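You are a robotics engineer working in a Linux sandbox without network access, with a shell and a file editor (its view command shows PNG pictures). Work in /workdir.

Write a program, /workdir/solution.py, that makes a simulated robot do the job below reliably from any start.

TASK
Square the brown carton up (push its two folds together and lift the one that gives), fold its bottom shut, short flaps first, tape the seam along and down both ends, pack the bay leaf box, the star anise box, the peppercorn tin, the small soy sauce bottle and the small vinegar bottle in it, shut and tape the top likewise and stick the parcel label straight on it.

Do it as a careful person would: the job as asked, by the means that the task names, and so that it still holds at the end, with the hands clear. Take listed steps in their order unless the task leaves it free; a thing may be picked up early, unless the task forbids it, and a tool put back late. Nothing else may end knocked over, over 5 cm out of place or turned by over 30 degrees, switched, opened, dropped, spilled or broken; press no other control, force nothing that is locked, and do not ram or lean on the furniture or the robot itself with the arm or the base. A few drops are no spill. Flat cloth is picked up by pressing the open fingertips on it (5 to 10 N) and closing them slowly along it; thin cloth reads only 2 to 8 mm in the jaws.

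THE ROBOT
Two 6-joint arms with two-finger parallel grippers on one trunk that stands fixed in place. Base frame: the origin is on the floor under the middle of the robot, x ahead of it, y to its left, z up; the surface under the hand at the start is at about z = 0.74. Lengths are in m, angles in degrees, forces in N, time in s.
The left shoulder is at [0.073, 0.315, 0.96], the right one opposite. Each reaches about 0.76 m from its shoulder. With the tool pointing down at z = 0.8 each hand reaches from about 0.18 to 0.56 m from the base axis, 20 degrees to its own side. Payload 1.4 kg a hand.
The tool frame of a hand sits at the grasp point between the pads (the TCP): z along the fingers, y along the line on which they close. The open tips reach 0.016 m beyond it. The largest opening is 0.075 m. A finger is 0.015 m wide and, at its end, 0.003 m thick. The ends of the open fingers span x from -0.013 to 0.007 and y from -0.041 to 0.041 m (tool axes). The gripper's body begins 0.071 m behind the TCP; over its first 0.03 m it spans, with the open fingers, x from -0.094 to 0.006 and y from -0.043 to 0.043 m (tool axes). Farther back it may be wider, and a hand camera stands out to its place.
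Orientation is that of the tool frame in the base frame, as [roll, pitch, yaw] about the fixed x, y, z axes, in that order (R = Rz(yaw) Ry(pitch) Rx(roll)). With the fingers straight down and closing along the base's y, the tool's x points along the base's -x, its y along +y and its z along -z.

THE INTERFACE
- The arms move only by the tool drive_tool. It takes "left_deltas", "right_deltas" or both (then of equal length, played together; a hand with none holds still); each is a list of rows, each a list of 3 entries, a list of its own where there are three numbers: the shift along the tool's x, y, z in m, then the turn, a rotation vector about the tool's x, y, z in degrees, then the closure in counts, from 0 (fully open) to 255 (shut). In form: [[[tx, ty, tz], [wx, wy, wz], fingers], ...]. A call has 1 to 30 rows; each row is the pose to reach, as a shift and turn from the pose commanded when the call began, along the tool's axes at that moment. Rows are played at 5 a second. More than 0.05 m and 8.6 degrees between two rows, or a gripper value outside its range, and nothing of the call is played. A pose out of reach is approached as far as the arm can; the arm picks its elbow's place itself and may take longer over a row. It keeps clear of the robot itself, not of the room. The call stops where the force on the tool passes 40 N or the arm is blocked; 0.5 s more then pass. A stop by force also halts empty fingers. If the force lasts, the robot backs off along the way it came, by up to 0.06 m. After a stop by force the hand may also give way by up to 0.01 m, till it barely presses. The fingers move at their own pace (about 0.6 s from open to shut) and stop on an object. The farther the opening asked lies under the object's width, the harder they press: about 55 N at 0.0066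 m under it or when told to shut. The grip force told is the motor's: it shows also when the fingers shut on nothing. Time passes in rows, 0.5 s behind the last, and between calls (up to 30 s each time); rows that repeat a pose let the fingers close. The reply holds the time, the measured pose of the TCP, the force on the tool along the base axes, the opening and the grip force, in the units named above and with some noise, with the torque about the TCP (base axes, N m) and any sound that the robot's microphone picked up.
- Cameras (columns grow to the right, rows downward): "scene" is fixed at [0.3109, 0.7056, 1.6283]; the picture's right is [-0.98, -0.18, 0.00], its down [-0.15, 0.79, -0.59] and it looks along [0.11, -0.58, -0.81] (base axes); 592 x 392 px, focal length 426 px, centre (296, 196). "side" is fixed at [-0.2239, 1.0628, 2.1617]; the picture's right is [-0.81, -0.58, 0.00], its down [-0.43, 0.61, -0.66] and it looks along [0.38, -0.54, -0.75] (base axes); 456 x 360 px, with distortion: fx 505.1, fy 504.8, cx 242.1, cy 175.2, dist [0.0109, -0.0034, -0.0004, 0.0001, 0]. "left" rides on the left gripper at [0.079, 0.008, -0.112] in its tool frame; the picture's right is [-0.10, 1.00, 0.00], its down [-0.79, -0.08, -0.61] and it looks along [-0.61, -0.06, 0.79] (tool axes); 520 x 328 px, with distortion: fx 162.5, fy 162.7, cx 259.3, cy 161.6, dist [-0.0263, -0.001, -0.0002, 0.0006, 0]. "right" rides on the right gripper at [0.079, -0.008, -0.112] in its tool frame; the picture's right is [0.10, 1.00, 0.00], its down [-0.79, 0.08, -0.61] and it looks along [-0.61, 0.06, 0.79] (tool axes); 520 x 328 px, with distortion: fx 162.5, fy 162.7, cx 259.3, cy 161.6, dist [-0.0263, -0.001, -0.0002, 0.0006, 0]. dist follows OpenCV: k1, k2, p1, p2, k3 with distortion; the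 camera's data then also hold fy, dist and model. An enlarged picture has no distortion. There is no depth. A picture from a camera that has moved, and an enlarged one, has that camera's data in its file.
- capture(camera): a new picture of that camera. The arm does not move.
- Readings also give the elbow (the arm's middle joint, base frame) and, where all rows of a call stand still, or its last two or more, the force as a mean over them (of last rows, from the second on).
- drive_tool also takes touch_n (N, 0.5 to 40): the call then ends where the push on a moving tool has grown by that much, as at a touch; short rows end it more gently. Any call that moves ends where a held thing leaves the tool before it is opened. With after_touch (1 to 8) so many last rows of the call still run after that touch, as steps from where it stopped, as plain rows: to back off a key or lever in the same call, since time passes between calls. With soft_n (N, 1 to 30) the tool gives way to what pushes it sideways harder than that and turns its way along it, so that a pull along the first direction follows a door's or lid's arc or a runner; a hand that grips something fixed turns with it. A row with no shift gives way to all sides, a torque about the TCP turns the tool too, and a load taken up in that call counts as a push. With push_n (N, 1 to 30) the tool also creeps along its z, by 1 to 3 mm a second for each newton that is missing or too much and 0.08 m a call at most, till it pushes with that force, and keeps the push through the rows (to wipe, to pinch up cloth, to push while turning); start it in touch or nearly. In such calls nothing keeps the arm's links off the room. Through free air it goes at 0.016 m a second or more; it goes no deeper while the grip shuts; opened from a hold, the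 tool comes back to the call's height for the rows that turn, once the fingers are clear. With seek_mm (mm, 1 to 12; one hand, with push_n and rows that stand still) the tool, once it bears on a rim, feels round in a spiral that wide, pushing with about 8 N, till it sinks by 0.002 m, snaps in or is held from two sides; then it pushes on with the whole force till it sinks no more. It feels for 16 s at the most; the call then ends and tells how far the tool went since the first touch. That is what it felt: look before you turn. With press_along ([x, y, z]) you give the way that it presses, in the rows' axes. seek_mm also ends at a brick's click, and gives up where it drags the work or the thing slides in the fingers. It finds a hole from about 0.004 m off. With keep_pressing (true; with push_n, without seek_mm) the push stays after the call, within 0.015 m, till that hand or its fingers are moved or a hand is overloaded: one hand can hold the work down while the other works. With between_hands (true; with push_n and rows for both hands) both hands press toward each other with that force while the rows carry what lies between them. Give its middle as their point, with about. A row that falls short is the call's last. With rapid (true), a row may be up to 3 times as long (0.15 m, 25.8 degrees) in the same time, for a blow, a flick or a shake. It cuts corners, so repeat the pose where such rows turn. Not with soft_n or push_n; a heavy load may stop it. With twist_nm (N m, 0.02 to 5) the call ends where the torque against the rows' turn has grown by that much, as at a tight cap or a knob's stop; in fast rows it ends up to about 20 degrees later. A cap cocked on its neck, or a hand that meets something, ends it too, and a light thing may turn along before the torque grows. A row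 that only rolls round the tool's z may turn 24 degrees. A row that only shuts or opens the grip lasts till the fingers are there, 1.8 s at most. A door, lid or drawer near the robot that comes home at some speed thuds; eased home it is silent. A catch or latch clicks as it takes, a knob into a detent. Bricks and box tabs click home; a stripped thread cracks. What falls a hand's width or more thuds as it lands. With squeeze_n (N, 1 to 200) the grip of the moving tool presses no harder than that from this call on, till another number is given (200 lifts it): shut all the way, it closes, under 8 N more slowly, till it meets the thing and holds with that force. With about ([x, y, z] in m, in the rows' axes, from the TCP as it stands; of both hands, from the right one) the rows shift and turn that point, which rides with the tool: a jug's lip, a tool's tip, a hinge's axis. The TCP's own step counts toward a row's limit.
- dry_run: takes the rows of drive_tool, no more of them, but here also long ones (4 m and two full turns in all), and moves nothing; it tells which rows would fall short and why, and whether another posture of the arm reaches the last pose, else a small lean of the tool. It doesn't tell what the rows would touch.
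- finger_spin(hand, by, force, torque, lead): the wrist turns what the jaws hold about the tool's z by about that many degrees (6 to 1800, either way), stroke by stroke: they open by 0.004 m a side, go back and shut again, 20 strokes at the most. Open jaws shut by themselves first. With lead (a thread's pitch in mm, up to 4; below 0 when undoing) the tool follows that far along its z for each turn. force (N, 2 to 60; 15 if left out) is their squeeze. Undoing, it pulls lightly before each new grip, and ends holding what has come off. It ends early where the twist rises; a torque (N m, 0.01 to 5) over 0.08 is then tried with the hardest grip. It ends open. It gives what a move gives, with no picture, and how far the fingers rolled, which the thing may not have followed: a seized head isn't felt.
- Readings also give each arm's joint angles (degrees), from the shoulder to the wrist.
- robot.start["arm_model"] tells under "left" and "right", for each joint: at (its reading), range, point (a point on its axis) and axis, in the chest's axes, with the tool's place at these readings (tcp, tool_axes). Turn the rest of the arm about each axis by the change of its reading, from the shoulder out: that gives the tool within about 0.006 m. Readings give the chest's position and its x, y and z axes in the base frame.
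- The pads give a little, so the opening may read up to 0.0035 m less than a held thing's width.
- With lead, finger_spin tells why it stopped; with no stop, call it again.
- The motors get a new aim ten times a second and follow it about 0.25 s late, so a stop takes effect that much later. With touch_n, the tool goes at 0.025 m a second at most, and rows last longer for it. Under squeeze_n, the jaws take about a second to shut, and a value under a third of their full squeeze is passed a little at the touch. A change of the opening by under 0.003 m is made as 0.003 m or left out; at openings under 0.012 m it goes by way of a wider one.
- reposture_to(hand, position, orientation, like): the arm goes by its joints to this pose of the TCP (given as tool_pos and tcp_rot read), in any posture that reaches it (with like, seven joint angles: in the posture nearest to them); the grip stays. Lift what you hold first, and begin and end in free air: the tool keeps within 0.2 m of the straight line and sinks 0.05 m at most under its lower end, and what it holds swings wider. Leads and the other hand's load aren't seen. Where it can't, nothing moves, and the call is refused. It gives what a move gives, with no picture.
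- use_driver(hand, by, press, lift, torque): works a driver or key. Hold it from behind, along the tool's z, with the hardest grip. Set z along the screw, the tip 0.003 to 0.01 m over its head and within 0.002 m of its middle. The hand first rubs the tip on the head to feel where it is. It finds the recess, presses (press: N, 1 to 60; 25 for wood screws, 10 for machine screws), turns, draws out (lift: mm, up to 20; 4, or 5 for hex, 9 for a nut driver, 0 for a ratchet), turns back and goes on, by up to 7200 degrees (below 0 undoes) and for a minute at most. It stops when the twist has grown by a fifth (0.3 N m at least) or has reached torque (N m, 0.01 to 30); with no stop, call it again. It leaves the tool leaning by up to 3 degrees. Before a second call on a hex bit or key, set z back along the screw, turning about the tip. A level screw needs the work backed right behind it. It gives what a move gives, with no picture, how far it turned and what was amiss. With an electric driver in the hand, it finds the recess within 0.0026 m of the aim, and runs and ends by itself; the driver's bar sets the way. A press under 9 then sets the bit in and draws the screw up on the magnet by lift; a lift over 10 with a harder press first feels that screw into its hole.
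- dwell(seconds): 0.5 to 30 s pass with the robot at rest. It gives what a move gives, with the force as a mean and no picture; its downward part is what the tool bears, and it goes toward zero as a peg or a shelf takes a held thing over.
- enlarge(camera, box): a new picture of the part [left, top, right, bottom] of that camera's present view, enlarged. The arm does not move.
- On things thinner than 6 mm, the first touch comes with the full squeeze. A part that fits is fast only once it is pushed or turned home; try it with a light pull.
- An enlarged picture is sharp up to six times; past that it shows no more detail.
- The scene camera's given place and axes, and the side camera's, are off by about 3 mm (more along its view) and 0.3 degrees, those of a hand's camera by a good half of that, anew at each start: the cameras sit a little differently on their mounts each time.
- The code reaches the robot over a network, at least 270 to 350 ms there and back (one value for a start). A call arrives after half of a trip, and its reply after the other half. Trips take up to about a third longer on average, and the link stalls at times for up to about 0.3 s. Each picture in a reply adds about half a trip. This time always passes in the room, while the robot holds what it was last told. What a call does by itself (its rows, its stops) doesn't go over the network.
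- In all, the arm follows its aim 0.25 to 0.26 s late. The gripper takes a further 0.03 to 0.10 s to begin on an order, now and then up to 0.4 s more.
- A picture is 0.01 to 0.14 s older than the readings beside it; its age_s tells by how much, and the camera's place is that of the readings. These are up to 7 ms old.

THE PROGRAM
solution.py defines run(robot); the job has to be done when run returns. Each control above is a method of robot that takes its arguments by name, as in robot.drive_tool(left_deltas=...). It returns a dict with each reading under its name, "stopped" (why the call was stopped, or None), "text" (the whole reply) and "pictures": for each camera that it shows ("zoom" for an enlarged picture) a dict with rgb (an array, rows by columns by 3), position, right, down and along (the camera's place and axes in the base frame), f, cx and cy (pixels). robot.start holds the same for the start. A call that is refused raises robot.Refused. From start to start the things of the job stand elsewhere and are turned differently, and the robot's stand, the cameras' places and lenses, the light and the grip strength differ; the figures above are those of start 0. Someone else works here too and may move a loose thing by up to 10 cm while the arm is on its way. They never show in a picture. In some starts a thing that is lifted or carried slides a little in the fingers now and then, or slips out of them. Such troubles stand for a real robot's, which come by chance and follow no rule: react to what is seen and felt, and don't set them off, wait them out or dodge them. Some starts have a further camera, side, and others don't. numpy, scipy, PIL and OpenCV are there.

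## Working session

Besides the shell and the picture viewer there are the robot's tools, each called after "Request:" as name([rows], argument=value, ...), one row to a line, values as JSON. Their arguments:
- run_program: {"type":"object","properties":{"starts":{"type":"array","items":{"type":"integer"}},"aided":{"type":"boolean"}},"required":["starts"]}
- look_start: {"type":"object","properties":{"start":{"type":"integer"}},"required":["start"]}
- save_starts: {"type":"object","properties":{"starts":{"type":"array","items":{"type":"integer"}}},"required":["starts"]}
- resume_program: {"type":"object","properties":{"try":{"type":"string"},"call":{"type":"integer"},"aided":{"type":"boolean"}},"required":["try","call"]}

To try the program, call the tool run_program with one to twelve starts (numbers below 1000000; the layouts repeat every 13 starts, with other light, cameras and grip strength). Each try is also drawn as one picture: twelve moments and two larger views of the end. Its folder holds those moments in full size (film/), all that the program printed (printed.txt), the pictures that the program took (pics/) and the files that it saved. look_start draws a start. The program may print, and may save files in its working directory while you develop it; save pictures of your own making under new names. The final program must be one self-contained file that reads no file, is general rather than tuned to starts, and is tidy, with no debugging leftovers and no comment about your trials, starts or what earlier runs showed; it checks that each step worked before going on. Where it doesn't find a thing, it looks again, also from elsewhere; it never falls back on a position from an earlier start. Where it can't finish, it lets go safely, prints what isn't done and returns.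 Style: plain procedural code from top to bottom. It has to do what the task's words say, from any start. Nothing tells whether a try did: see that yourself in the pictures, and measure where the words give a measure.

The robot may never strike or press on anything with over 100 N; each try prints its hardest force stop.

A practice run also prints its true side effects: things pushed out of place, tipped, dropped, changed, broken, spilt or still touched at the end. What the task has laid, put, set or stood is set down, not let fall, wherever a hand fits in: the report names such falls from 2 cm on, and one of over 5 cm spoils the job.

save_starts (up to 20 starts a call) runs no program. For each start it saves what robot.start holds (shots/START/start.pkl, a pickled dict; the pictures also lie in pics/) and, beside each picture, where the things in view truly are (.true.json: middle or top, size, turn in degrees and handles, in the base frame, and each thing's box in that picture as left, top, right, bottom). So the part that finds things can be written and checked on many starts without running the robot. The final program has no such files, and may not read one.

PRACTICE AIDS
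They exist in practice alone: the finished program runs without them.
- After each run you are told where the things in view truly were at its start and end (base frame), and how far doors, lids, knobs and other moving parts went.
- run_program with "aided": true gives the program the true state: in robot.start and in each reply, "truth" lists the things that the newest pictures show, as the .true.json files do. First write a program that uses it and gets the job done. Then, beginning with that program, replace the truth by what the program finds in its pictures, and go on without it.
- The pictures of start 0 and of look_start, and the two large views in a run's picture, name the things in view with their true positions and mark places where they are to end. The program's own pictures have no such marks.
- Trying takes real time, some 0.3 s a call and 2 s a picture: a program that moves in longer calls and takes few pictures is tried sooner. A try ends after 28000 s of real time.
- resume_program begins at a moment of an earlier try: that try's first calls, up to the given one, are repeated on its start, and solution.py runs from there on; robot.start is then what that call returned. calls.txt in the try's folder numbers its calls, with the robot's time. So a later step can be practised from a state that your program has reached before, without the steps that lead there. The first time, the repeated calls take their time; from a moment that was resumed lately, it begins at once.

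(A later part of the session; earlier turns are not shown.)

```bash
cd /workdir; cat new/m_pack.py new/n_label.py
```

```text
# ---------------------------------------------------------------- packing

PAD, FLOOR = np.array([-0.004, 0.0, 0.006]), CARD - HALF[2]
HOLDS = {"bay leaf box": (0.022, 0.048, 14), "star anise box": (0.029, 0.045, 14), "peppercorn tin": (0.044, 0.05, 20),
         "small soy sauce bottle": (0.078, 0.025, 25), "small vinegar bottle": (0.078, 0.025, 25)}


def good_grip(name, lean, along=0.0, tilt=0.0):
    """The tool's pose in the frame of one of the goods, closing across it and leaning toward its -y."""
    return tip_at([0, along, HOLDS[name][0] - GOODS[name]["size"][2] / 2], rot(Y, tilt) @ leaning(-90, lean), PAD)


def slots():
    """For each of the goods its pose in the carton as it is let go, and the grip that gets it there.

    All keep out of the left end, which the short flap there swings through."""
    def by_reach(*names):
        return sorted(names, key=lambda name: np.linalg.norm((S["things"][name][:3, 3] - ARM["left"]["point"][0])[:2]) if name in S["things"] else 0)

    (lower, upper), (near, far), places = by_reach(*list(GOODS)[:2]), by_reach(*list(GOODS)[3:]), {}
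    for name, x, y, z, tilt, lean in (("peppercorn tin", -0.04, -0.072, 0, 17, 43), (near, 0.025, 0.016, -CARD, -4, -7), (lower, 0.031, None, 0, -14, 40),
                                      (far, -0.03, 0.008, -CARD, 6, -4), (upper, 0.029, None, GOODS[lower]["size"][2], -12, 40)):
        size = GOODS[name]["size"]
        middle = y or max(-0.067, size[1] / 2 + 0.009 - HALF[1])
        P = pose([x, middle, FLOOR + z + size[0] / 2 * sin(abs(tilt))], rot(Y, tilt)) @ pose(size[2] / 2 * UP)
        places[name] = P, good_grip(name, lean, 0 if y else -0.067 - middle)
    return places


def entry(P, grip):
    """Poses of the tool from over the flaps down to a slot; a steep hand leans more while it is high up, where the wrist would be at its end."""
    T, rise = P @ grip, ON_FLAPS + 0.025 - P[2, 3] + np.linalg.norm(grip[:3, 3]) / 2 + 0.02
    more = max(0, 24 + math.degrees(math.asin(grip[1, 2])))
    return [tip_at(apply(T, PAD) + height * UP, rot(X, -more * ramp(height, 0.07, rise)) @ T[:3, :3], PAD) for height in (rise, 0.75 * rise, 0.5 * rise, 0.25 * rise, 0.012, 0.003, 0)]


def good_balls(name):
    x, y, z = GOODS[name]["size"] / 2
    return np.array([[0, b * (y - x), c * max(z - x, 0), 1.15 * x] for b in (-1, 1) for c in (-1, 1)])


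def ways_to_take(name, grips):
    """The frames that one of the goods can be given where it stands, each with each of the grips, and the room that the hand has for them."""
    T = S["things"][name]
    frames = np.repeat(T @ pose(NONE, rot(UP, np.arange(0.0, 360, 10 if GOODS[name]["round"] else 180))), len(grips), 0)
    grips = np.tile(grips, (len(frames) // len(grips), 1, 1))
    blocks = room(name)
    score = np.min([ease("left", moved(frames @ grips, above * UP), blocks, (), HOLDS[name][1] + 0.02) for above in (0, 0.04, 0.09)], 0)
    return frames, grips, np.minimum(score, 20 * (0.38 - np.abs((frames @ grips)[:, 2, 1])))


def any_grips(name):
    grips = np.array([good_grip(name, lean, along, tilt) for lean in range(-10, 56, 5) for along in ([0] if GOODS[name]["round"] else (-0.012, 0, 0.012)) for tilt in (0, -14, 14)])
    return grips, 1.2 * np.abs(grips[:, 2, 1])


def take_good(name, grips, flaws):
    """Grips one of the goods with the best of some grips and lifts it."""
    (_, wide, squeeze), higher = HOLDS[name], 0.0
    for _ in range(6):
        frames, options, score = ways_to_take(name, grips)
        k = (np.minimum(score, 0.75) + 0.1 * score - np.resize(flaws, len(score))).argmax()
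        log("  take", name, "score", score[k].round(2), "tool", (frames[k] @ options[k])[:3, 2])  #dbg
        if score[k] < -0.3:
            raise Trouble(f"the {name} is out of reach")
        spin = inv(S["things"][name]) @ frames[k]
        travel("left", moved(frames[k] @ options[k], 0.085 * UP), room(), WIDE)
        if not look_again(name, ["left"]):
            continue
        P = S["things"][name] = S["things"][name] @ spin
        T = P @ pose(higher * UP) @ options[k]
        S["opening"]["left"] = min(wide + 0.024, WIDE)
        go("left", moved(T, 0.035 * UP), step=0.015)
        settle("left", moved(T, 0.035 * UP))
        go("left", moved(told("left"), -0.035 * UP), step=0.01)
        settle("left", T, 3)
        jaws("left", 0.0, squeeze_n=squeeze)
        log("  took", width("left"), mm(tip_of("left") - apply(T, TIP)))  #dbg
        if -0.005 < width("left") - wide < (0.0035 if "bottle" in name else 0.008):
            hold("left", name, options[k], good_balls(name))
            return go("left", moved(T, 0.01 * UP), moved(T, 0.1 * UP), step=0.02)
        higher += 0.004 * np.sign(width("left") - wide)
        jaws("left", min(wide + 0.024, WIDE))
        go("left", moved(T, 0.09 * UP), step=0.02)
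        S["things"][name] = P @ inv(spin)
    raise Trouble(f"the {name} could not be gripped")


def put_good(way):
    """Takes what the left hand holds down a way of tool poses, lets it go and comes back."""
    name = S["held"]["left"]["name"]
    for T in way[:1] + way[:-1]:
        miss = servo({"left": effort(T)}, 0.015)["left"]
        if np.abs(miss).max() > 0.005: log("  down", mm(T[2, 3] - way[-1][2, 3]), mm(miss), width("left"))  #dbg
    miss = servo({"left": effort(way[-1], -1.5 * UP, free=UP)})["left"]
    log("  put", mm(miss), width("left"))  #dbg
    if miss[2] > 0.016:
        raise Trouble(f"the {name} does not go down to its place")
    jaws("left", width("left") + 0.01)
    empty("left")
    for T in way[-3::-1]:
        servo({"left": effort(T)}, 0.02)


def stand_good(P):
    """Stands what the left hand holds at P, on the table or the tray."""
    name, grip = S["held"]["left"]["name"], S["held"]["left"]["grip"]
    way = [moved(P @ grip, height * UP) for height in (0.09, 0.04, 0.012, 0.003, 0)]
    travel("left", way[0], room())
    put_good(way)
    S["things"][name] = pose(P[:3, 3]) if GOODS[name]["round"] and P[2, 2] > 0.9 else P


def staging_place(name, grips):
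    """A free place on the table where one of the goods can be both put down and taken with these grips."""
    size, blocks = GOODS[name]["size"], room() + [block(S["things"]["tray"], [-0.095, -0.155, -0.012], [0.095, 0.155, 0.02])]
    P = flat_poses(lattice((S["edges"][0] + 0.06, -0.1), (0.58, 0.68), 0.025, np.arange(0, 360, 15)), TABLE + size[2] / 2)
    score = (gaps(P[:, :3, 3], blocks[1:]) - size[1] / 2) / 0.04
    for grip, above in itertools.product(grips, (0, 0.1)):
        P, score = P[score > 0.3], score[score > 0.3]
        score = np.minimum(score, ease("left", moved(P @ grip, above * UP), blocks[:-1], (), WIDE))
    return P[score.argmax()]


def pack_good(name, P, grip):
    if ways_to_take(name, grip[None])[2].max() < 0.45:
        take_good(name, *any_grips(name))
        stand_good(staging_place(name, [S["held"]["left"]["grip"], grip]))
        log("  staging", mm(S["things"][name][:2, 3]))  #dbg
    take_good(name, grip[None], [0])
    for _ in range(4):
        travel("left", S["things"]["carton"] @ entry(P, grip)[0], room())
        if find_carton(["left"]):
            break
    put_good([S["things"]["carton"] @ T for T in entry(P, grip)])
    shot(name, "left"); log("  in", name, mm(apply(inv(true_carton()), D["recent"][name]["centre"] + D["shift"]) - P[:3, 3]) if name in D["recent"] else "", truth_line())  #dbg


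def next_good(places):
    """Of the goods still to be packed, the one that is freest to take; the upper box waits for the lower."""
    lowest_box = min(GOODS, key=lambda name: places[name][0][2, 3] if name in places and not GOODS[name]["round"] else 9)
    ready = [name for name in places if GOODS[name]["round"] or name == lowest_box]
    scores = [max(min(ways_to_take(name, places[name][1][None])[2].max(), 0.7), min(ways_to_take(name, any_grips(name)[0])[2].max(), 0.7) - 0.25) for name in ready]
    return ready[np.argmax(scores)]


def pack():
    rest("right")
    places = S["slots"]
    while any(name in S["things"] for name in GOODS):
        name = next_good({name: place for name, place in places.items() if name in S["things"]})
        pack_good(name, *places[name])
    rest("left")


def packing_place():
    """Where the open carton can be packed without being in the way of the goods, and both its short flaps can be gripped."""
    places, blocks = S.setdefault("slots", slots()), room("carton", *GOODS)
    takes = [frames @ grips for name in places if name in S["things"] for frames, grips, _ in [ways_to_take(name, np.array([good_grip(name, lean) for lean in (10, 25, 40)]))]]

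    def further(B):
        return min([ease("left", T, blocks + [block(B, [-ON_SIDE, -END, -0.1], [ON_SIDE, END, ON_FLAPS])], (), WIDE, spare=0.03).max() for T in takes] + [between_arms(B)])

    needs = [("left", entry(P, grip)[k], HOLDS[name][1] + 0.01, None) for name, (P, grip) in places.items() for k in (-1, 2, 0)]
    return best_place(needs + SLIDING_NEEDS, ON_BOTTOM, np.arange(10, 81, 10), further)[0]
# ---------------------------------------------------------------- the label

LABEL_BALLS = np.array([[x, y, -0.02 - y / 3, 0.02] for x in (-0.025, 0.025) for y in (-0.03, 0, 0.03)])
DABS = np.array([tip_at(NONE, leaning(way, tilt, roll)) for way in (0, 90, 180, 270) for tilt in (10, 20, 30) for roll in ((90, -90) if way % 180 else (0, 180))])


def label_spot(turn):
    """The label's place in the carton's frame: in the middle of the near flap, along the seam."""
    return placed(-0.038, 0, TOP, turn)


def label_grip(skew, flip, tilt):
    """The tool's pose, in the label's frame, for pinching its free end."""
    return tip_at([0.025 * sin(skew), -0.045 - 0.004 * sin(skew) ** 2, 0], leaning(90 + skew, 90 - tilt, 90 * flip))


def label_options():
    """Ways to pinch the label on its feeder and to lay it, as (skew, flip, tilt, turn), with the room for each pinch."""
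    options = np.array(list(itertools.product(range(-90, 91, 15), (1, -1), (8, 16, 24, 32, 40), (0, 180))))
    T = S["things"]["label"] @ np.array([label_grip(*option[:3]) for option in options])
    return options, np.min([ease("right", one, room("label"), (), 0.03) for one in (T, backed(T, 0.05), moved(T, 0.06 * UP))], 0)


def laying(option, height=0.0):
    return moved(label_spot(option[3]) @ label_grip(*option[:2], 26), (height + 0.004) * UP)


def drawn_out(T, out, up):
    return moved(T, up * UP - out * unit(T[:3, 2] * (X + Y)))


def laying_ways(options):
    """The tool's poses, in the carton's frame, for laying the label, for coming to it and for leaving it."""
    return [np.array([drawn_out(laying(option), out, up) for option in options]) for out, up in ((0, 0), (0, 0.07), (0.04, 0.04))]


def label_flaws(options):
    return np.abs(options[:, 0]) / 500 + np.maximum(options[:, 2] - 20, 0) / 100


def sliding(B, then):
    return [B @ pose(PIVOT)] + line(B @ pose(PIVOT), then @ pose(PIVOT), 0.02, 5.0)


def labelling_place(B, nip_choice):
    """A place off the gun's home where the right hand can lay the label on the carton."""
    options, score = label_options()
    score = np.minimum(score, 0.7) - label_flaws(options)
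    options = np.unique(options[score > score.max() - 0.1] * [1, 1, 0, 1], axis=0)
    ways = laying_ways(options)
    needs = [("right", T, 0.012, None) for T in ways]
    needs += [(hand, pose(PIVOT + 0.035 * SIDE[hand] * X) @ nip_choice[hand][0], WIDE, None) for hand in HANDS]

    def further(then):
        laid = np.min([ease("right", then @ T, room("carton"), (), 0.012) for T in ways], 0).max()
        return min(*[score.max() for score in nip_scores(nip_choice, sliding(B, then)).values()], laid, 0.75) - np.dot(apart(B, then), [0.25, 0.0008])

    return best_place(needs, ON_BOTTOM, np.arange(0, 141, 10), further, 0.025, avoid=[block(S["gun's home"], [-0.19, -0.08, -0.03], [0.16, 0.07, 0.1])])[0]


def shift_carton():
    then = S["things"]["carton"] = carry(labelling_place, sliding)
    rest(*HANDS)
    find_carton()
    log("  shifted", truth_line("shifted"))  #dbg
    distance, angle = apart(S["things"]["carton"], then)
    if distance > 0.03 or angle > 15:
        raise Trouble("the carton has not come along")


def label_on(T, least=0.25):
    """The label's pose if the half away from its free end lies flat near the pose T, else None."""
    found, score = find(glance(T[:3, 3], 0.12), HALF_LABEL_PROBES, T[2, 3], T[:2, 3] - 0.04, T[:2, 3] + 0.04, yaw_of(T) + np.arange(-24, 25, 6), 0.008)
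    log("  label on", mm((inv(T) @ found)[:2, 3]), round(yaw_of(inv(T) @ found), 1), round(score, 2), true_miss("label", found))  #dbg
    return found if score > least else None


def take_label():
    """Pinches the label's free end and peels it off the feeder; returns how it is pinched."""
    S["things"].setdefault("label", S["things"]["feeder"])
    for _ in range(5):
        options, score = label_options()
        for T in laying_ways(options):
            score = np.minimum(score, ease("right", S["things"]["carton"] @ T, room("carton"), (), 0.012))
        k = (np.minimum(score, 0.7) - label_flaws(options)).argmax()
        grip = label_grip(*options[k, :3])
        log("  label grip", options[k], score[k].round(2))  #dbg
        travel("right", backed(S["things"]["label"] @ grip, 0.055), room(), 0.03)
        stayed = look_again("label", ["right"])
        L = S["things"]["feeder"] = S["things"]["label"]
        if not stayed:
            continue
        go("right", backed(L @ grip, 0.035), step=0.012)
        settle("right", backed(L @ grip, 0.035), 3)
        go("right", told("right") @ pose([0, 0, 0.035]), step=0.01)
        settle("right", L @ grip, 3)
        jaws("right", 0.0, squeeze_n=40)
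        go("right", *[moved(told("right"), up * UP - back * L[:3, 1]) for up, back in ((0.02, 0.008), (0.09, 0.02))], step=0.008)
        S["load"]["right"] = carried(inv(grip), LABEL_BALLS)
        travel("right", S["things"]["carton"] @ laying(options[k], 0.085), room("label"))
        if label_on(L, 0.45) is None:
            S["things"].pop("label")
            return options[k]
        S["load"]["right"] = None
    raise Trouble("the label could not be taken")


def lay_label(option):
    """Lowers the label on its spot, shifts it there until it lies straight, and draws the fingers from under it."""
    if not find_carton():
        travel("right", S["things"]["carton"] @ laying(option, 0.085), room())
    B = held = S["things"]["carton"]
    spot = S["label spot"] = label_spot(option[3])
    for height in (0.085, 0.06, 0.04, 0.025, 0.012, 0.004, 0.0):
        servo({"right": effort(B @ laying(option, height))})
    for _ in range(4):
        lies = label_on(B @ spot)
        if lies is None:
            raise Trouble("the label is not on the carton")
        distance, angle = apart(lies, B @ spot)
        if distance < 0.006 and angle < 3.5:
            break
        held = B @ spot @ inv(lies) @ held
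        for height in (0.015, 0.015, 0.004, 0.0):
            servo({"right": effort(held @ laying(option, height))})
    jaws("right", 0.012)
    S["load"]["right"] = None
    go("right", drawn_out(told("right"), 0.028, 0), drawn_out(told("right"), 0.04, 0.04), step=0.006)


def press_label():
    """Presses the label on with the fingertips, from its middle outward; rubbing would drag the carton."""
    L = S["things"]["carton"] @ S["label spot"]
    corners = [L @ pose([x, y, z]) @ DABS for x in (-0.026, 0.026) for y in (-0.05, 0.05) for z in (0, 0.05)]
    score = np.array([np.min([ease(hand, T, room("carton")) for T in corners], 0) for hand in HANDS])
    h, k = np.unravel_index(score.argmax(), score.shape)
    hand, dab = HANDS[h], DABS[k]
    log("  dab", hand, k, score[h, k].round(2))  #dbg
    rest(OTHER[hand])
    travel(hand, L @ pose(0.045 * UP) @ dab, room(), 0.0)
    for x in (0, 0.026, -0.026):
        for y in (0, 0.016, 0.033, 0.049, -0.016, -0.033, -0.049):
            over, down = L @ pose([x, y, 0.01]) @ dab, L @ pose([x, y, 0]) @ dab
            servo({hand: effort(over)}, 0.02)
            play({hand: [moved(T, S["trim"][hand]) for T in [down] + [pushing(hand, down, -7 * UP)] * 3 + [over]]})
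    go(hand, moved(told(hand), 0.04 * UP))
    rest(hand)
    find_carton()
    lies = label_on(S["things"]["carton"] @ S["label spot"])
    shot("labelled", "scene", radius=0.14)  #dbg
    if lies is None or apart(lies, S["things"]["carton"] @ S["label spot"])[1] > 8:
        raise Trouble("the label does not lie straight on the carton")
```

```bash
cd /workdir; cat dev/dev.py; cat sum.sh; cat tmp/nl.py; ls runs/102_start41 | head -30; free -g; nproc
```

```text
# ---------------------------------------------------------------- development only
import resource, pickle, copy, os, sys, time, traceback
np.set_printoptions(precision=3, suppress=True, linewidth=220)
LOG = open("log.txt", "w"); SHOTS = []; D = dict(truth={}, fresh={}, shift=np.zeros(3), n=0, kept=[])
def mm(v): return np.round(np.asarray(v) * 1000).astype(int) if np.ndim(v) else round(v * 1000)
def log(*a):
    print(" ".join(" ".join(str(x) for x in a).split()).replace("[ ", "["), file=LOG, flush=True)
def said(): return " ".join(l for l in S["reply"]["text"].split("\n") if not l.startswith(("left", "right", "chest", "time")))
def after_call(paths):
    s = re.sub(r"stops so far: \d+(, the hardest at \d+ N)? ?", "", said())
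    if s and s not in ("heard: rip",) and "roll_to" not in [f.name for f in traceback.extract_stack()]: log("   said", S["reply"]["time_s"], s[:200])
    if "out of reach" in S["reply"]["text"]:
        log("   REACH", [l[:420] for l in S["reply"]["text"].split("\n") if "reach" in l], [(inverse(READ[h], S["sent"][h]).round(), inverse(READ[h], read_pose(h)).round()) for h in paths])
    D["rips"] = D.get("rips", 0) + s.count("rip")
def note(reply):
    D["fresh"] = {t["name"]: t for t in reply.get("truth") or []}; D["truth"].update(D["fresh"]); D["recent"] = {**D.get("recent", {}), **D["fresh"]}
def after_look(reply, picture): note(reply)
def aided(): return bool(D["truth"])
TRUE_NAMES = {"gun": "red tape gun", "label": "parcel label", "carton": "brown carton"}
def true_miss(name, T):
    t = D["truth"].get(TRUE_NAMES.get(name, name))
    if not t: return ""
    e = T[:2, 3] - t["centre"][:2]
    if name == "carton" and not S["upper"]: D["shift"] = np.r_[e, 0]
    return f"miss {mm(e)} {wrap(yaw_of(T) - t['yaw'] - 90 * (name == 'carton')):.0f}"
def keep(tag, im):
    im = cv2.resize(np.ascontiguousarray(im[..., ::-1]), (520, 344), interpolation=cv2.INTER_AREA)
    cv2.putText(im, tag, (4, 16), cv2.FONT_HERSHEY_SIMPLEX, 0.55, (0, 255, 255), 2); SHOTS.append(im)
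    k = (len(SHOTS) - 1) // 9 * 9; ims = SHOTS[k:k + 9]; n = 3 if len(ims) > 4 else 2
    ims = ims + [np.zeros_like(im)] * (-len(ims) % n)
    cv2.imwrite(f"m{k//9}.jpg", np.vstack([np.hstack(ims[i:i + n]) for i in range(0, len(ims), n)]), [1, 88])
def shot(tag, camera=None, place=None, radius=0.2):
    camera = camera or list(S["whole"])[-1]
    camera = camera if camera in HANDS or camera in S["whole"] else "scene"
    place = S["things"]["carton"][:3, 3] + 0.03 * UP if place is None else place
    picture = look(camera, place, radius); keep(tag, picture["rgb"]); return picture
def peek(camera="scene"): note(S["robot"].capture(camera=camera))
def true_carton():
    """The carton's pose from the truth, shifted into the program's own frame; its way up is what the program believes."""
    B, f = S["things"]["carton"], D["recent"]
    t = f.get("brown carton inside")
    if abs(B[2, 2]) > 0.9 and not t and "brown carton" in f:
        t = f["brown carton"]; yaw, mine = t["yaw"] + 90, yaw_of(B)
        xy = min((np.array(t["centre"][:2]) + s * 0.0768 * rot(UP, yaw)[:2, 0] for s in (1, -1)), key=lambda p: np.linalg.norm(p - B[:2, 3]))
    elif abs(B[2, 2]) > 0.9 and t:
        xy, yaw = np.array(t["top"][:2]), t["yaw"] + 90; mine = yaw_of(B)
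    elif abs(B[2, 1]) > 0.9 and "brown carton" in f:
        t = f["brown carton"]; yaw, mine = t["yaw"], yaw_of(B)
        xy = min((np.array(t["centre"][:2]) + s * 0.0768 * rot(UP, yaw)[:2, 0] for s in (1, -1)), key=lambda p: np.linalg.norm(p - B[:2, 3]))
    elif abs(B[2, 0]) > 0.9 and "brown carton" in f:
        t = f["brown carton"]; xy, yaw = np.array(t["centre"][:2]), t["yaw"] + 90; mine = math.degrees(math.atan2(-B[1, 2], -B[0, 2]))
    else: return None
    return pose([*(xy + D["shift"][:2]), B[2, 3]], rot(UP, wrap(yaw - mine, 180)) @ B[:3, :3])
def truth_line(tag=None, camera=None):
    if tag and not aided(): shot(tag, camera)
    if not (aided() and (CHATTY or tag)): return ""
    D["recent"] = {}
    shot(tag, camera) if tag else peek()
    f = D["recent"]; t = f.get("brown carton inside") or f.get("brown carton"); s = ""
    if t: s = f"c={mm(np.array((t.get('top') or t['centre'])) + D['shift'])} y={t['yaw'] + 90:.0f} t={f.get('brown carton', {}).get('tilt', '')} "
    for n in ("left", "right", "back"):
        if f"brown carton {n} wall" in f: s += f"{n[0]}w={f[f'brown carton {n} wall']['now']:.0f} "; break
    for end in ("bottom", "top"):
        s += end[0].upper() + ":" + ",".join(f"{n[0]}{f[k]['now']:.0f}" for n in ("left", "right", "front", "back") for k in [f"brown carton {n} {end} flap"] if k in f) + " "
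    return s
def record(tag, pictures):
    D["n"] += 1
    pickle.dump(dict(tag=tag, pictures=[{k: v for k, v in p.items() if k != "colours"} for p in pictures], truth=D["recent"], shift=D["shift"], true=true_carton() if aided() and S["upper"] else None, all=D["truth"],
                     S={k: S.get(k) for k in ("things", "upper", "lower", "edges", "wood")}), open(f"rec{D['n']:02d}.pkl", "wb"))
def skip(n):
    if n == 0 and RESUME:
        robot = S["robot"]; state, arm, read, d = pickle.load(open(f"/workdir/runs/{RESUME[0]}/ck{RESUME[1]}.pkl", "rb"))
        S.update(state, robot=robot); ARM.update(arm); READ.update(read); D.update(d, n=0)
    if n == 0 and not RESUME: note(S["robot"].start)
    return bool(RESUME) and n <= RESUME[1] or n > LAST
def checkpoint(n):
    wait(0.5); log(f"CHECK {n} {STEPS[n][0]} t={S['reply']['time_s']} cpu={time.process_time():.0f} {time.strftime('%H:%M')} {resource.getrusage(0).ru_maxrss >> 10}MB")
    pickle.dump(({k: v for k, v in S.items() if k not in ("robot", "last seen in")}, ARM, READ, D), open(f"ck{n}.pkl", "wb"))
def failed(trouble, tries):
    log("FAILED", trouble, traceback.format_exc().split("\n")[-12:-2:2])
    log("  last:", [l[:260] for l in S["reply"]["text"].split("\n") if "reach" in l or "stop" in l or "joint" in l])
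    if "carton" in S["things"]:
        for camera in S["whole"]: shot("failed", camera, radius=0.3)
    return tries >= GIVE_UP
GIVE_UP = 1
_load_arms = load_arms
def load_arms(start):
    if RESUME:
        state, arm, read, d = pickle.load(open(f"/workdir/runs/{RESUME[0]}/ck{RESUME[1]}.pkl", "rb")); ARM.update(arm); READ.update(read)
    else: _load_arms(start)
def true_roller():
    if not (aided() and CHATTY): return ""
    D["recent"] = {}; peek(list(S["whole"])[-1]); t = D["recent"].get("red tape gun"); B = true_carton()
    if not t or B is None: return ""
    G = here("right") @ inv(WORKING); c = np.array(t["centre"]); d = np.array(t["handles"][0]) - c
    R = Rot.align_vectors([unit(d), G[:3, 2]], [unit([-0.094, -0.017, 0]), [0, 0, 1]], [100, 1])[0].as_matrix()
    return f"true {mm(apply(inv(B), c + D['shift'] + R @ ROLLER))} box {mm(apply(inv(S['things']['carton']), B[:3, 3])[:2])}"

def carton_seen(pictures, B, fits):
    before = S["things"]["carton"]; T = true_carton() if aided() else None; best = max(fits, key=lambda f: f[2])
    miss = "" if T is None else f"miss {mm(B[:2, 3] - T[:2, 3])} {rotvec(B[:3, :3] @ T[:3, :3].T)[2]:.0f}"
    log("  carton", mm(B[:2, 3]), "moved", mm(B[:2, 3] - before[:2, 3]), round(apart(before, B)[1]), f"sh={best[1]:.0f}" * bool(abs(best[1]) > 2), *D.pop("fits"), miss, "" if best[2] > 0.13 else "UNCLEAR", "" if best is fits[0] else "OTHER WAY")
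    if best[2] < 0.17 or best is not fits[0] or T is not None and apart(B, T)[0] > 0.008: record(traceback.extract_stack()[-3].name, pictures)
_glance = glance
def glance(*a, **k):
    D["recent"] = {}
    return _glance(*a, **k)
#!/bin/bash
# sum.sh runno : what stands out in each start's log
for d in $(ls -d /workdir/runs/$1* | sort -V); do echo "== $(basename $d) $(grep CHECK $d/log.txt | tail -1)"
awk '/^CHECK/{n=$2+1} /FAILED|said|travel|REACH|UNCLEAR|OTHER WAY|fell short/{print n": "$0}' $d/log.txt | cut -c1-${2:-200} | head -${3:-14}; grep -v "is packed\|Could not" $d/printed.txt | tail -3 | cut -c1-60; done; date +%T
import glob,pickle,json,sys,time,os
for f in sorted(glob.glob('/workdir/new/[a-y]_*.py')): exec(compile(open(f).read(),f,'exec'))
np.set_printoptions(precision=3,suppress=True,linewidth=220)
log=print
st=pickle.load(open('/workdir/shots/0/start.pkl','rb')); load_arms(st)
def layout(n):
    D={}
    for f in glob.glob(f'/workdir/shots/{n}/pics/*.true.json'):
        for t in json.load(open(f))['things']: D[t['name']]=t
    if 'brown carton' not in D:
        t=D['brown carton inside']; D['brown carton']=dict(centre=list(np.round(np.array(t['top'])+rot(UP,t['yaw']+90)@[0.044,0,-0.076],3)),yaw=t['yaw'])
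    return D
def rawpic(path):
    c=json.load(open(path.replace('.png','.json'))); c={k:(np.array(v) if isinstance(v,list) else v) for k,v in c.items()}
    c['rgb']=cv2.imread(path)[...,::-1].copy(); return c
LAY=pickle.load(open('/workdir/tmp/L.pkl','rb'))
def lay_things(n):
    D=LAY[n]; t=D['brown carton']; C=placed(*t['centre'][:2],TABLE,t['yaw']+90); TH={'carton':C}
    g=D.get('red tape gun'); TH['gun']=placed(*g['centre'][:2],GUN_LYING,g['yaw']) if g else C@placed(0,-0.345,0.029,0)
    l=D['parcel label']; TH['label']=placed(*l['centre'][:2],0.815,l['yaw'])
    TH['board']=pickle.load(open('/workdir/tmp/boards.pkl','rb'))[n]
    for k,gd in GOODS.items():
        if k in D: TH[k]=placed(*D[k]['centre'][:2],0.744+gd['size'][2]/2,D[k]['yaw'])
    return TH
def lay_blocks(TH,but=()):
    bl=[block(pose(),[0.2,-1,0.6],[1.2,1,TABLE]),block(TH['label'],[-0.06,-0.03,-0.075],[0.06,0.087,0.0]),block(TH['label'],[-0.038,-0.057,-0.002],[0.038,0,0.0]),block(TH['board'],[-0.16,-0.21,-0.05],[0.16,0.21,0.003])]
    bl[-1]=block(TH['board'],[-0.212,0,-0.1],[0.212,0.305,0.003])
    if 'gun' not in but: bl+=gun_blocks(TH['gun'])
    return bl+[block(TH[k],-g['size']/2,g['size']/2) for k,g in GOODS.items() if k in TH and k not in but]
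def mm(v): return np.round(np.asarray(v)*1000).astype(int)
def resume(run,n):
    state,arm,read,d=pickle.load(open(glob.glob(f'/workdir/runs/{run}*/ck{n}.pkl')[0],'rb')); S.update(state); ARM.update(arm); READ.update(read)
def why(hand,T,blocks,balls=(),opening=0.0,load=None):
    q,r,links=postures(ARM[hand],T[None]); own=hand_balls(opening)
    if load is not None: own=np.vstack([own,load])
    P=np.vstack([apply(T,own[:,:3]),links[0]]); R=np.r_[own[:,3],LINK_RADII]; out=[]
    for i,b in enumerate(list(blocks)+TRUNK):
        g=gaps(P,[b])-R; out.append((g.min(),f'block{i}',g.argmin()))
    for i,b in enumerate(balls):
        g=np.linalg.norm(P-b[:3],axis=1)-R-b[3]; out.append((g.min(),f'ball{i}',g.argmin()))
    return f"q={q[0].round()} room={r[0]:.0f} "+' '.join(f"{n}:{g*1000:.0f}@{('link%d'%(k-len(own))) if k>=len(own) else mm(own[k,:3])}" for g,n,k in sorted(out)[:3])
calls.txt
ck0.pkl
ck1.pkl
ck2.pkl
ck3.pkl
ck4.pkl
film
film.png
log.txt
m0.jpg
m1.jpg
m2.jpg
pics
printed.txt
rec01.pkl
rec02.pkl
solution.py
               total        used        free      shared  buff/cache   available
Mem:               3           0           3           0           0           3
Swap:              0           0           0
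2
```

```bash
cd /workdir; cut -c1-220 runs/102_start41/log.txt | grep -v '^roll \[' | head -130
```

```text
flaws 3850 2963 [-0.3 -0. -0. 3.3 -2.4 1.1] [0.2 0.1 0.4 0.3 0.9 -0. ] []
seen carton [0.506 0.098 0.74 ] 0 1.23 miss [-4 -2] 0
seen board [0.721 -0.027 0.745] -92 0.77
seen gun [0.525 -0.256 0.769] 3 0.82 miss [-5 3] 3
seen label [0.473 -0.4 0.815] -102 0.82 miss [-4 3] -3
seen tray [0.576 0.403 0.752] 133 0.86
seen bay leaf box [0.65 0.414 0.76 ] 133 0.75 miss [-3 0] 1
seen star anise box [0.554 0.327 0.764] 135 0.67 miss [-2 0] 3
seen peppercorn tin [0.469 0.362 0.772] 0 0.74 miss [-3 2] -132
seen small soy sauce bottle [0.623 0.505 0.784] 0 0.72 miss [-2 2] -132
seen small vinegar bottle [0.545 0.433 0.784] 0 0.71 miss [-3 0] -132
CHECK 0 look at the table t=97.6 cpu=33 03:50 288MB
parking [0.356 -0.562] 20 score 0.97 aside 0.53
carry grip 0 score 0.88
seen gun [0.526 -0.255 0.769] 1 0.79 miss [-4 4] 1
gun grip [1 0 1] [0.1 0.3 0.3] 0.0218
CHECK 1 lay the tape gun ready t=127.1 cpu=34 03:50 288MB
seen carton [0.51 0.087 0.74 ] 0 0.17 miss [0 -13] -0
seen carton [0.434 0.108 0.74 ] 0 0.15 miss [-76 8] -0
seen carton [0.507 0.104 0.74 ] 0 0.46 miss [-3 4] 0
seen carton [0.434 0.107 0.74 ] -1 0.19 miss [-76 7] -1
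seen carton [0.434 0.107 0.74 ] -1 0.17 miss [-76 7] -1
seen carton [0.507 0.104 0.74 ] 0 0.55 miss [-3 4] 0
seen carton [0.509 0.088 0.74 ] 0 0.21 miss [-1 -12] -0
seen carton [0.435 0.104 0.74 ] -1 0.15 miss [-75 4] -1
seen carton [0.507 0.104 0.74 ] 0 0.52 miss [-3 4] 0
seen carton [0.509 0.088 0.74 ] 0 0.14 miss [-1 -12] -0
seen carton [0.509 0.087 0.74 ] 0 0.16 miss [-1 -13] -0
seen carton [0.507 0.104 0.74 ] 0 0.63 miss [-3 4] 0
touched -0.012 3 12
flaws 3850 2951 [-0.4 -0.1 0. 3.3 -2.4 1. ] [0.2 0.3 0.3 0.1 0.8 -0.1] [-0.8 1.4]
seen carton [0.506 0.103 0.74 ] -1 1.08 miss [-4 3] -1
at folds [-14 122 1] [-20 -249 13] want 12 span 371
squeeze 0 7 [-7 25 9] [-5 -28 4] span 318
seen carton [0.498 0.076 0.74 ] 4 0.62 miss [-3 6] 0
at folds [-19 112 1] [-21 -249 10] want 10 span 361
squeeze 0 7 [-9 27 9] [-1 -24 4] span 310
seen carton [0.495 0.056 0.74 ] 8 0.36 miss [-3 2] -0
seen carton [0.494 0.058 0.74 ] 8 0.55 miss [-4 4] 0
at folds [-21 114 1] [-20 -254 9] want 9 span 368
squeeze 0 7 [-14 29 8] [3 -23 5] span 315
seen carton [0.494 0.042 0.74 ] 12 0.44 miss [-4 3] 2
at folds [-20 111 1] [-21 -250 8] want 8 span 361
squeeze 0 7 [-14 31 8] [6 -23 7] span 305
seen carton [0.495 0.024 0.74 ] 13 0.57 miss [-5 5] 1
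at folds [-20 110 1] [-20 -251 7] want 6 span 362
squeeze 0 7 [-15 31 10] [8 -25 7] span 302
seen carton [0.5 0.005 0.74 ] 15 0.85 miss [-4 4] 1
at folds [-18 111 1] [-20 -258 5] want 5 span 368
squeeze 0 7 [-2 2 1] [0 -1 1] span 364
squeeze 7 12 [-4 4 12] [1 -2 1] span 361
squeeze 10 18 [-7 8 18] [2 -4 2] span 356
squeeze 22 14.4 [-9 12 45] [1 -3 1] span 355
squeeze 34 8 [-10 20 68] [1 -1 1] span 353
slide 0 0 [1 -1 -6] [2 -5 0]
slide 0 13 [-5 2 -5] [0 0 1]
slide 0 27 [1 3 3] [0 0 1]
slide 0 40 [3 3 1] [0 1 2]
over 0 [1 -2 1] [-1 1 0] c=[463 -20 826] y=13 t=4 lw=133 B:l0,r0,b0 T:l0,r0
carton [502 -4] moved [1 -9] 3 sh=6 0.20/0.46/431 miss [-1 1] 0
square c=[459 -14 818] y=12 t=0 lw=92 B:l0,r0,f0 T:l-0,r0
CHECK 2 square the carton up t=518.4 cpu=49 04:00 288MB
stand-up left [-0.02 -45. 1. 0.01] 20 [460 0] 15 0.73
travel right room -0.56 4
carton [500 -8] moved [-2 -4] 1 0.19/1.00/475 miss [-3 -3] -1
at flap [-3 2 1] c=[459 -14 818] y=12 t=0 lw=92 B:l0,r0,f0,b0 T:b0
hooked 0.0029 c=[488 -6 865] y=11 t=18 lw=90 B:l0,r0,f0,b-3 T:b0
stood c=[460 9 911] y=15 t=90 lw=88 B:l0,r0,f0,b1 T:b0
carton [462 4] moved [2 4] 0 0.25/1.00/488 0.06/0.13/490 miss [2 -4] -0
CHECK 3 stand the carton on its top flaps t=572.2 cpu=61 04:01 288MB
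place [0.453 -0.122] 0 score 0.69
place [0.44 -0.135] 5 score 0.67
place [0.503 -0.085] 50 score 0.83
carton [462 5] moved [0 1] 0 sh=-2 0.23/0.45/603 miss [2 -3] -0
pinch ('left', 0.0029, array([1, 0, -2])) ('right', 0.0029, array([1, 0, -2]))
placed [453 -122 866] 0 c=[448 -117 911] y=1 t=90 lw=90 B:l-0,r-1,f0,b1 T:l-0
push left 48 [0 -6 0] [-1 2 -3]
push left 150 [-2 4 0] [0 -2 -3]
carton [445 -124] moved [-7 -1] 1 0.22/0.53/402 miss [0 -9] -1
pinch ('left', 0.0026, array([0, -1, -3]))
push right 48 [-2 0 0] [-2 -1 0]
push right 100 [0 2 3] [2 2 -1]
roll far 45.0 [6 2 -2] [-1. 2. -3.]
roll far 80.0 [1 3 -4] [1. 1. -1.]
roll far 46 [2 0 -1] [-1. 0. 1.]
carton [449 -127] moved [3 -3] 1 0.21/0.51/397 miss [1 -1] 0
pinch ('left', 0.0026, array([1, 0, 1]))
roll near 80.0 [0 0 -3] [-0. -1. -1.]
roll near 46 [3 0 -1] [-0. -0. -0.]
folded c=[508 -83 911] y=50 t=90 lw=90 B:l91,r87,f46,b43 T:l-0,f1
CHECK 4 fold its bottom flaps t=763.1 cpu=72 04:07 288MB
seen gun [0.361 -0.565 0.769] 19 0.3 miss [-3 -3] 0
seen gun [0.36 -0.564 0.769] 20 0.3 miss [-4 -2] 1
seen gun [0.36 -0.547 0.769] 24 0.44 miss [-4 15] 5
seen gun [0.361 -0.565 0.769] 19 0.42 miss [-3 -3] -0
gun grip [-1 -1 1] [-0.4 0.1 -0.2] 0.0218
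carton [511 -80] moved [8 5] 1 0.17/0.61/460 miss [3 3] 1
roof [-4 4 -1] c=[508 -83 911] y=50 t=90 lw=90 B:l91,r90,f90,b90 T:l-0
carton [516 -78] moved [5 2] 2 0.22/0.57/456 0.15/0.57/474 miss [2 7] 1
tape [9 9 9 9 9 9 9 8 8 8 8 5 4 4 4 9 5 -1 -1]
FAILED the tape does not lie all along the seam ['Traceback (most recent call last):', ' step()', ' File "solution.py", line 1905, in tape_seam']
last: ['left_joint angles: [-8.1, -25.3, 0.0, 119.4, 61.2, 88.4, -9.3]', 'right_joint angles: [-8.6, 39.4, 0.0, 61.3, 35.4, 32.1, -93.0]', "right joints allow a turn about the tool's z of: [60.0, -20.0]"]
carton [518 -80] moved [2 -1] 0 0.22/0.54/433 miss [5 6] 1
seen gun [0.364 -0.565 0.769] 18 0.34 miss [-4 -2] 0
seen gun [0.364 -0.565 0.769] 18 0.33 miss [-4 -2] 0
seen gun [0.362 -0.557 0.769] 22 0.45 miss [-6 6] 4
seen gun [0.365 -0.565 0.769] 18 0.34 miss [-3 -2] -0
seen gun [0.365 -0.565 0.769] 18 0.34 miss [-3 -2] -0
seen gun [0.358 -0.555 0.769] 23 0.49 miss [-10 8] 5
seen gun [0.364 -0.566 0.769] 18 0.33 miss [-4 -3] -0
seen gun [0.364 -0.566 0.769] 18 0.33 miss [-4 -3] -0
seen gun [0.359 -0.553 0.769] 17 0.4 miss [-9 10] -1
FAILED the gun is not to be seen [' lay_strip()', ' File "solution.py", line 1854, in lay_strip', ' ~~~~~~~~^^^^^^^^^^^^^^', ' if not look_again("gun", ["right"]):', ' File "solution.py", line 1149, in look_again']
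last: ['left_joint angles: [-8.2, -25.4, 0.0, 119.4, 61.2, 88.4, -9.4]', 'right_joint angles: [-5.7, 25.6, 0.0, 95.9, 36.9, 126.4, -19.5]', "right joints allow a turn about the tool's z of: [140.0, -100.0]"]
```

```bash
cd /workdir; grep '^roll \[' runs/102_start41/log.txt | cut -c1-150 | head -50
```

```text
roll [-146 -5] 86 0 at [-1 -146 -14] trim [1 0 6]
roll [-134 -5] 86 0 at [-1 -132 -10] trim [1 0 9]
roll [-126 -5] 86 2 at [-2 -126 -6] trim [3 0 9]
roll [-126 -5] 86 5 at [-2 -123 -7] trim [4 0 10]
roll [-126 -5] 86 5 at [-2 -123 -7] trim [6 0 11]
roll [-123 5] 86 5.0 at [-2 -122 1] trim [7 0 13] heard: rip
roll [-123 15] 86 5.0 at [0 -122 12] trim [7 0 15]
roll [-123 24] 86 4.9 at [0 -122 24] trim [7 0 15] heard: rip
roll [-123 34] 86 4.2 at [2 -123 38] trim [6 0 13] heard: rip
roll [-123 45] 86 3.5 at [0 -123 46] trim [6 0 12]
roll [-123 55] 86 3.0 at [5 -115 60] trim [3 0 8]
roll [-123 64] 86 3.0 at [1 -83 65] trim [2 0 8] heard: rip
roll [-83 64] 83 5 at [0 -73 62] trim [2 -7 0] heard: rip
roll [-66 64] 81 5 at [1 -71 62] trim [2 -3 0]
roll [-50 64] 78 5 at [1 -59 63] trim [1 3 0]
roll [-33 64] 75 5 at [0 -35 63] trim [1 5 0] heard: rip
roll [-17 64] 75 5 at [0 -20 63] trim [1 7 0]
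roll [0 64] 75 5 at [0 -2 63] trim [1 8 0] heard: rip
roll [18 64] 66 5 at [0 23 63] trim [1 5 0] heard: rip
roll [35 64] 58 5 at [-2 35 62] trim [2 5 0]
roll [53 64] 49 5 at [-3 56 62] trim [4 2 0] heard: rip
roll [70 64] 40 5 at [-4 69 61] trim [7 3 0] heard: rip
roll [85 61] 40 3.5 at [-1 80 61] trim [8 6 0]
roll [93 61] 40 3.5 at [0 90 61] trim [8 8 0] heard: rip
roll [101 61] 40 3.5 at [1 99 61] trim [8 9 0] heard: rip
roll [109 61] 40 3.5 at [1 109 61] trim [7 9 0]
roll [117 61] 40 3.5 at [-1 130 45] trim [8 1 0]
roll [130 45] 40 4.5 at [0 124 43] trim [8 0 2] heard: rip
roll [124 34] 40 4.5 at [3 123 38] trim [6 0 -1]
roll [123 23] 40 4.5 at [3 123 27] trim [4 0 -3]
roll [123 12] 40 4.5 at [2 123 14] trim [2 0 -4]
roll [123 2] 40 4.5 at [1 123 1] trim [2 0 -4]
roll [123 -9] 40 4.5 at [1 124 -9] trim [1 0 -4]
roll [124 -9] 48 4.5 at [0 123 -17] trim [1 0 2]
roll [124 -9] 56 4.5 at [2 118 -5] trim [-1 0 -1] heard: snap
roll [124 -9] 64 4.5 at [13 120 4] trim [-9 0 -11]
roll [144 -9] 50 0 at [-10 145 -21] trim [-2 -1 -2]
```

```bash
cd /workdir; for d in runs/102* runs/098* runs/097*; do echo "== $d"; grep -E "^touched|^at folds|^squeeze 0 |^squeeze 34|^over|^square" $d/log.txt | sed 's/squeeze 0 7 \[.*span/   ->/; s/squeeze 34 .*span/   => /' | cut -c1-100 | tr '\n' '|' | sed 's/|at folds/\n  /g; s/|over/\n over/; s/|square/\n sq/'; echo; done
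```

```text
== runs/102_start41
touched -0.012 3 12
   [-14 122 1] [-20 -249 13] want 12 span 371|   -> 318
   [-19 112 1] [-21 -249 10] want 10 span 361|   -> 310
   [-21 114 1] [-20 -254 9] want 9 span 368|   -> 315
   [-20 111 1] [-21 -250 8] want 8 span 361|   -> 305
   [-20 110 1] [-20 -251 7] want 6 span 362|   -> 302
   [-18 111 1] [-20 -258 5] want 5 span 368|   -> 364|   =>  353
 over 0 [1 -2 1] [-1 1 0] c=[463 -20 826] y=13 t=4 lw=133 B:l0,r0,b0 T:l0,r0
 sq c=[459 -14 818] y=12 t=0 lw=92 B:l0,r0,f0 T:l-0,r0|
== runs/102_start42
touched -0.012 -1 1
   [-18 129 2] [-22 -251 11] want 11 span 380|   -> 369|   =>  369
   [-19 125 2] [-21 -250 12] want 12 span 375|   -> 367
   [-17 113 2] [-24 -257 9] want 10 span 370|   -> 368|   =>  359
 over 10 [2 -11 4] [3 -8 2] c=[371 148 828] y=5 t=5 lw=135 B:l0,r-0,f0,b0 T:l0
 sq c=[366 143 818] y=6 t=0 lw=92 B:l0,r-0,b0 T:l0,r0|
== runs/102_start43
touched -0.012 -1 0
   [-18 129 2] [-22 -250 10] want 11 span 378|   -> 369
   [-23 128 2] [-22 -249 9] want 9 span 377|   -> 369|   =>  369
   [-22 125 2] [-22 -250 10] want 10 span 375|   -> 368
   [-23 128 2] [-21 -249 9] want 9 span 377|   -> 369|   =>  357
 over 0 [-1 -1 4] [1 2 1] c=[356 21 827] y=0 t=4 lw=133 B:l0,r-0,b0 T:l0,r-0
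 sq c=[356 25 818] y=0 t=0 lw=92 B:l0,r-0,f0 T:l0,r-0|
== runs/102_start44
touched -0.012 4 3
   [3 122 3] [0 -250 10] want 10 span 372|   -> 369|   =>  356
 over 80 [2 2 8] [-9 -16 7] c=[331 -99 828] y=-7 t=5 lw=132 B:l0,r-0,b0 T:l0,r-0|
== runs/102_start45
touched -0.012 1 2
   [-18 127 2] [-22 -250 11] want 11 span 377|   -> 369
   [-23 127 2] [-22 -249 9] want 9 span 376|   -> 368|   =>  356
 over 0 [4 -1 4] [-2 1 0] c=[369 -24 826] y=0 t=4 lw=132 B:l1,r-0,f0,b0 T:r-0
 sq c=[365 -19 818] y=-1 t=0 lw=90 B:l1,r0,f0 T:l0,r0|
== runs/102_start46
touched -0.012 1 3
   [-17 132 2] [-22 -249 10] want 11 span 381|   -> 371|   =>  359
 over 70 [2 -3 2] [1 -1 1] c=[344 -25 827] y=-2 t=5 lw=133 B:l0,r-0,b0 T:l0,r-0
 sq c=[341 -19 818] y=-2 t=0 lw=92 B:l-0,r0,f0 T:l-0,r0|
== runs/102_start47
touched -0.012 1 2
   [-17 131 2] [-22 -251 11] want 10 span 382|   -> 368
   [-18 130 2] [-21 -250 9] want 9 span 380|   -> 370|   =>  359
 over 0 [2 0 7] [1 1 1] c=[365 177 826] y=4 t=4 lw=131 B:l0,r-0,b0 T:l0,r-0
 sq c=[364 184 818] y=4 t= lw=90 B:l0,r0,f0,b0 T:l-0,r0|
== runs/102_start48
touched -0.012 -1 2
   [-19 118 2] [-21 -251 11] want 11 span 370|   -> 367|   =>  355
 over 60 [5 -11 0] [-5 -8 2] c=[444 -82 828] y=2 t=5 lw=135 B:l0,r-0,f0,b0 T:l0
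 sq c=[437 -72 818] y=1 t=0 lw=92 B:l-0,r0,f0 T:l-0,r0|
== runs/098_start41
touched -0.012 2 5
   [-16 129 2] [-22 -250 12] want 12 span 380|   -> 364
   [-20 117 2] [-22 -250 11] want 10 span 367|   -> 362|   =>  352|
== runs/098_start42

== runs/098_start43
touched -0.012 0 -1
   [-18 127 2] [-22 -250 12] want 11 span 376|   -> 354
   [-22 128 2] [-21 -249 10] want 10 span 377|   -> 370
   [-22 127 2] [-22 -250 8] want 8 span 378|   -> 369|   =>  358
 over 0 [1 0 5] [-1 3 0] c=[356 34 825] y=-1 t=4 lw=131 B:l1,r-0,b0 T:l0,r-0
 sq c=[354 39 818] y=-1 t=0 lw=89 B:l1,r0,f0 T:l0,r-0|
== runs/098_start44
touched -0.012 5 3
   [5 130 2] [0 -250 11] want 11 span 381|   -> 369
   [0 122 2] [-1 -250 10] want 10 span 372|   -> 369|   =>  356|
== runs/098_start45
touched -0.012 1 3
   [-19 127 2] [-22 -250 12] want 12 span 378|   -> 338
   [-19 126 2] [-22 -250 10] want 10 span 377|   -> 368|   =>  366
   [-20 125 2] [-22 -249 12] want 11 span 375|   -> 368
   [-24 127 2] [-21 -250 10] want 10 span 378|   -> 368
   [-24 125 2] [-20 -249 9] want 8 span 374|   -> 368|   =>  356|
== runs/098_start46

== runs/097_start1
touched -0.012 3 3
   [-15 115 2] [-18 -249 11] want 12 span 364|   -> 312
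   [-18 119 2] [-18 -251 9] want 10 span 370|   -> 366|   =>  354
 over 40 [-1 0 9] [6 10 1] c=[471 44 825] y=-2 t=4 lw=128 B:l0,r0,b0 T:l0,r0
 sq c=[470 45 818] y=-2 t=0 lw=87 B:l0,r0,f0 T:l-0,r0|
```

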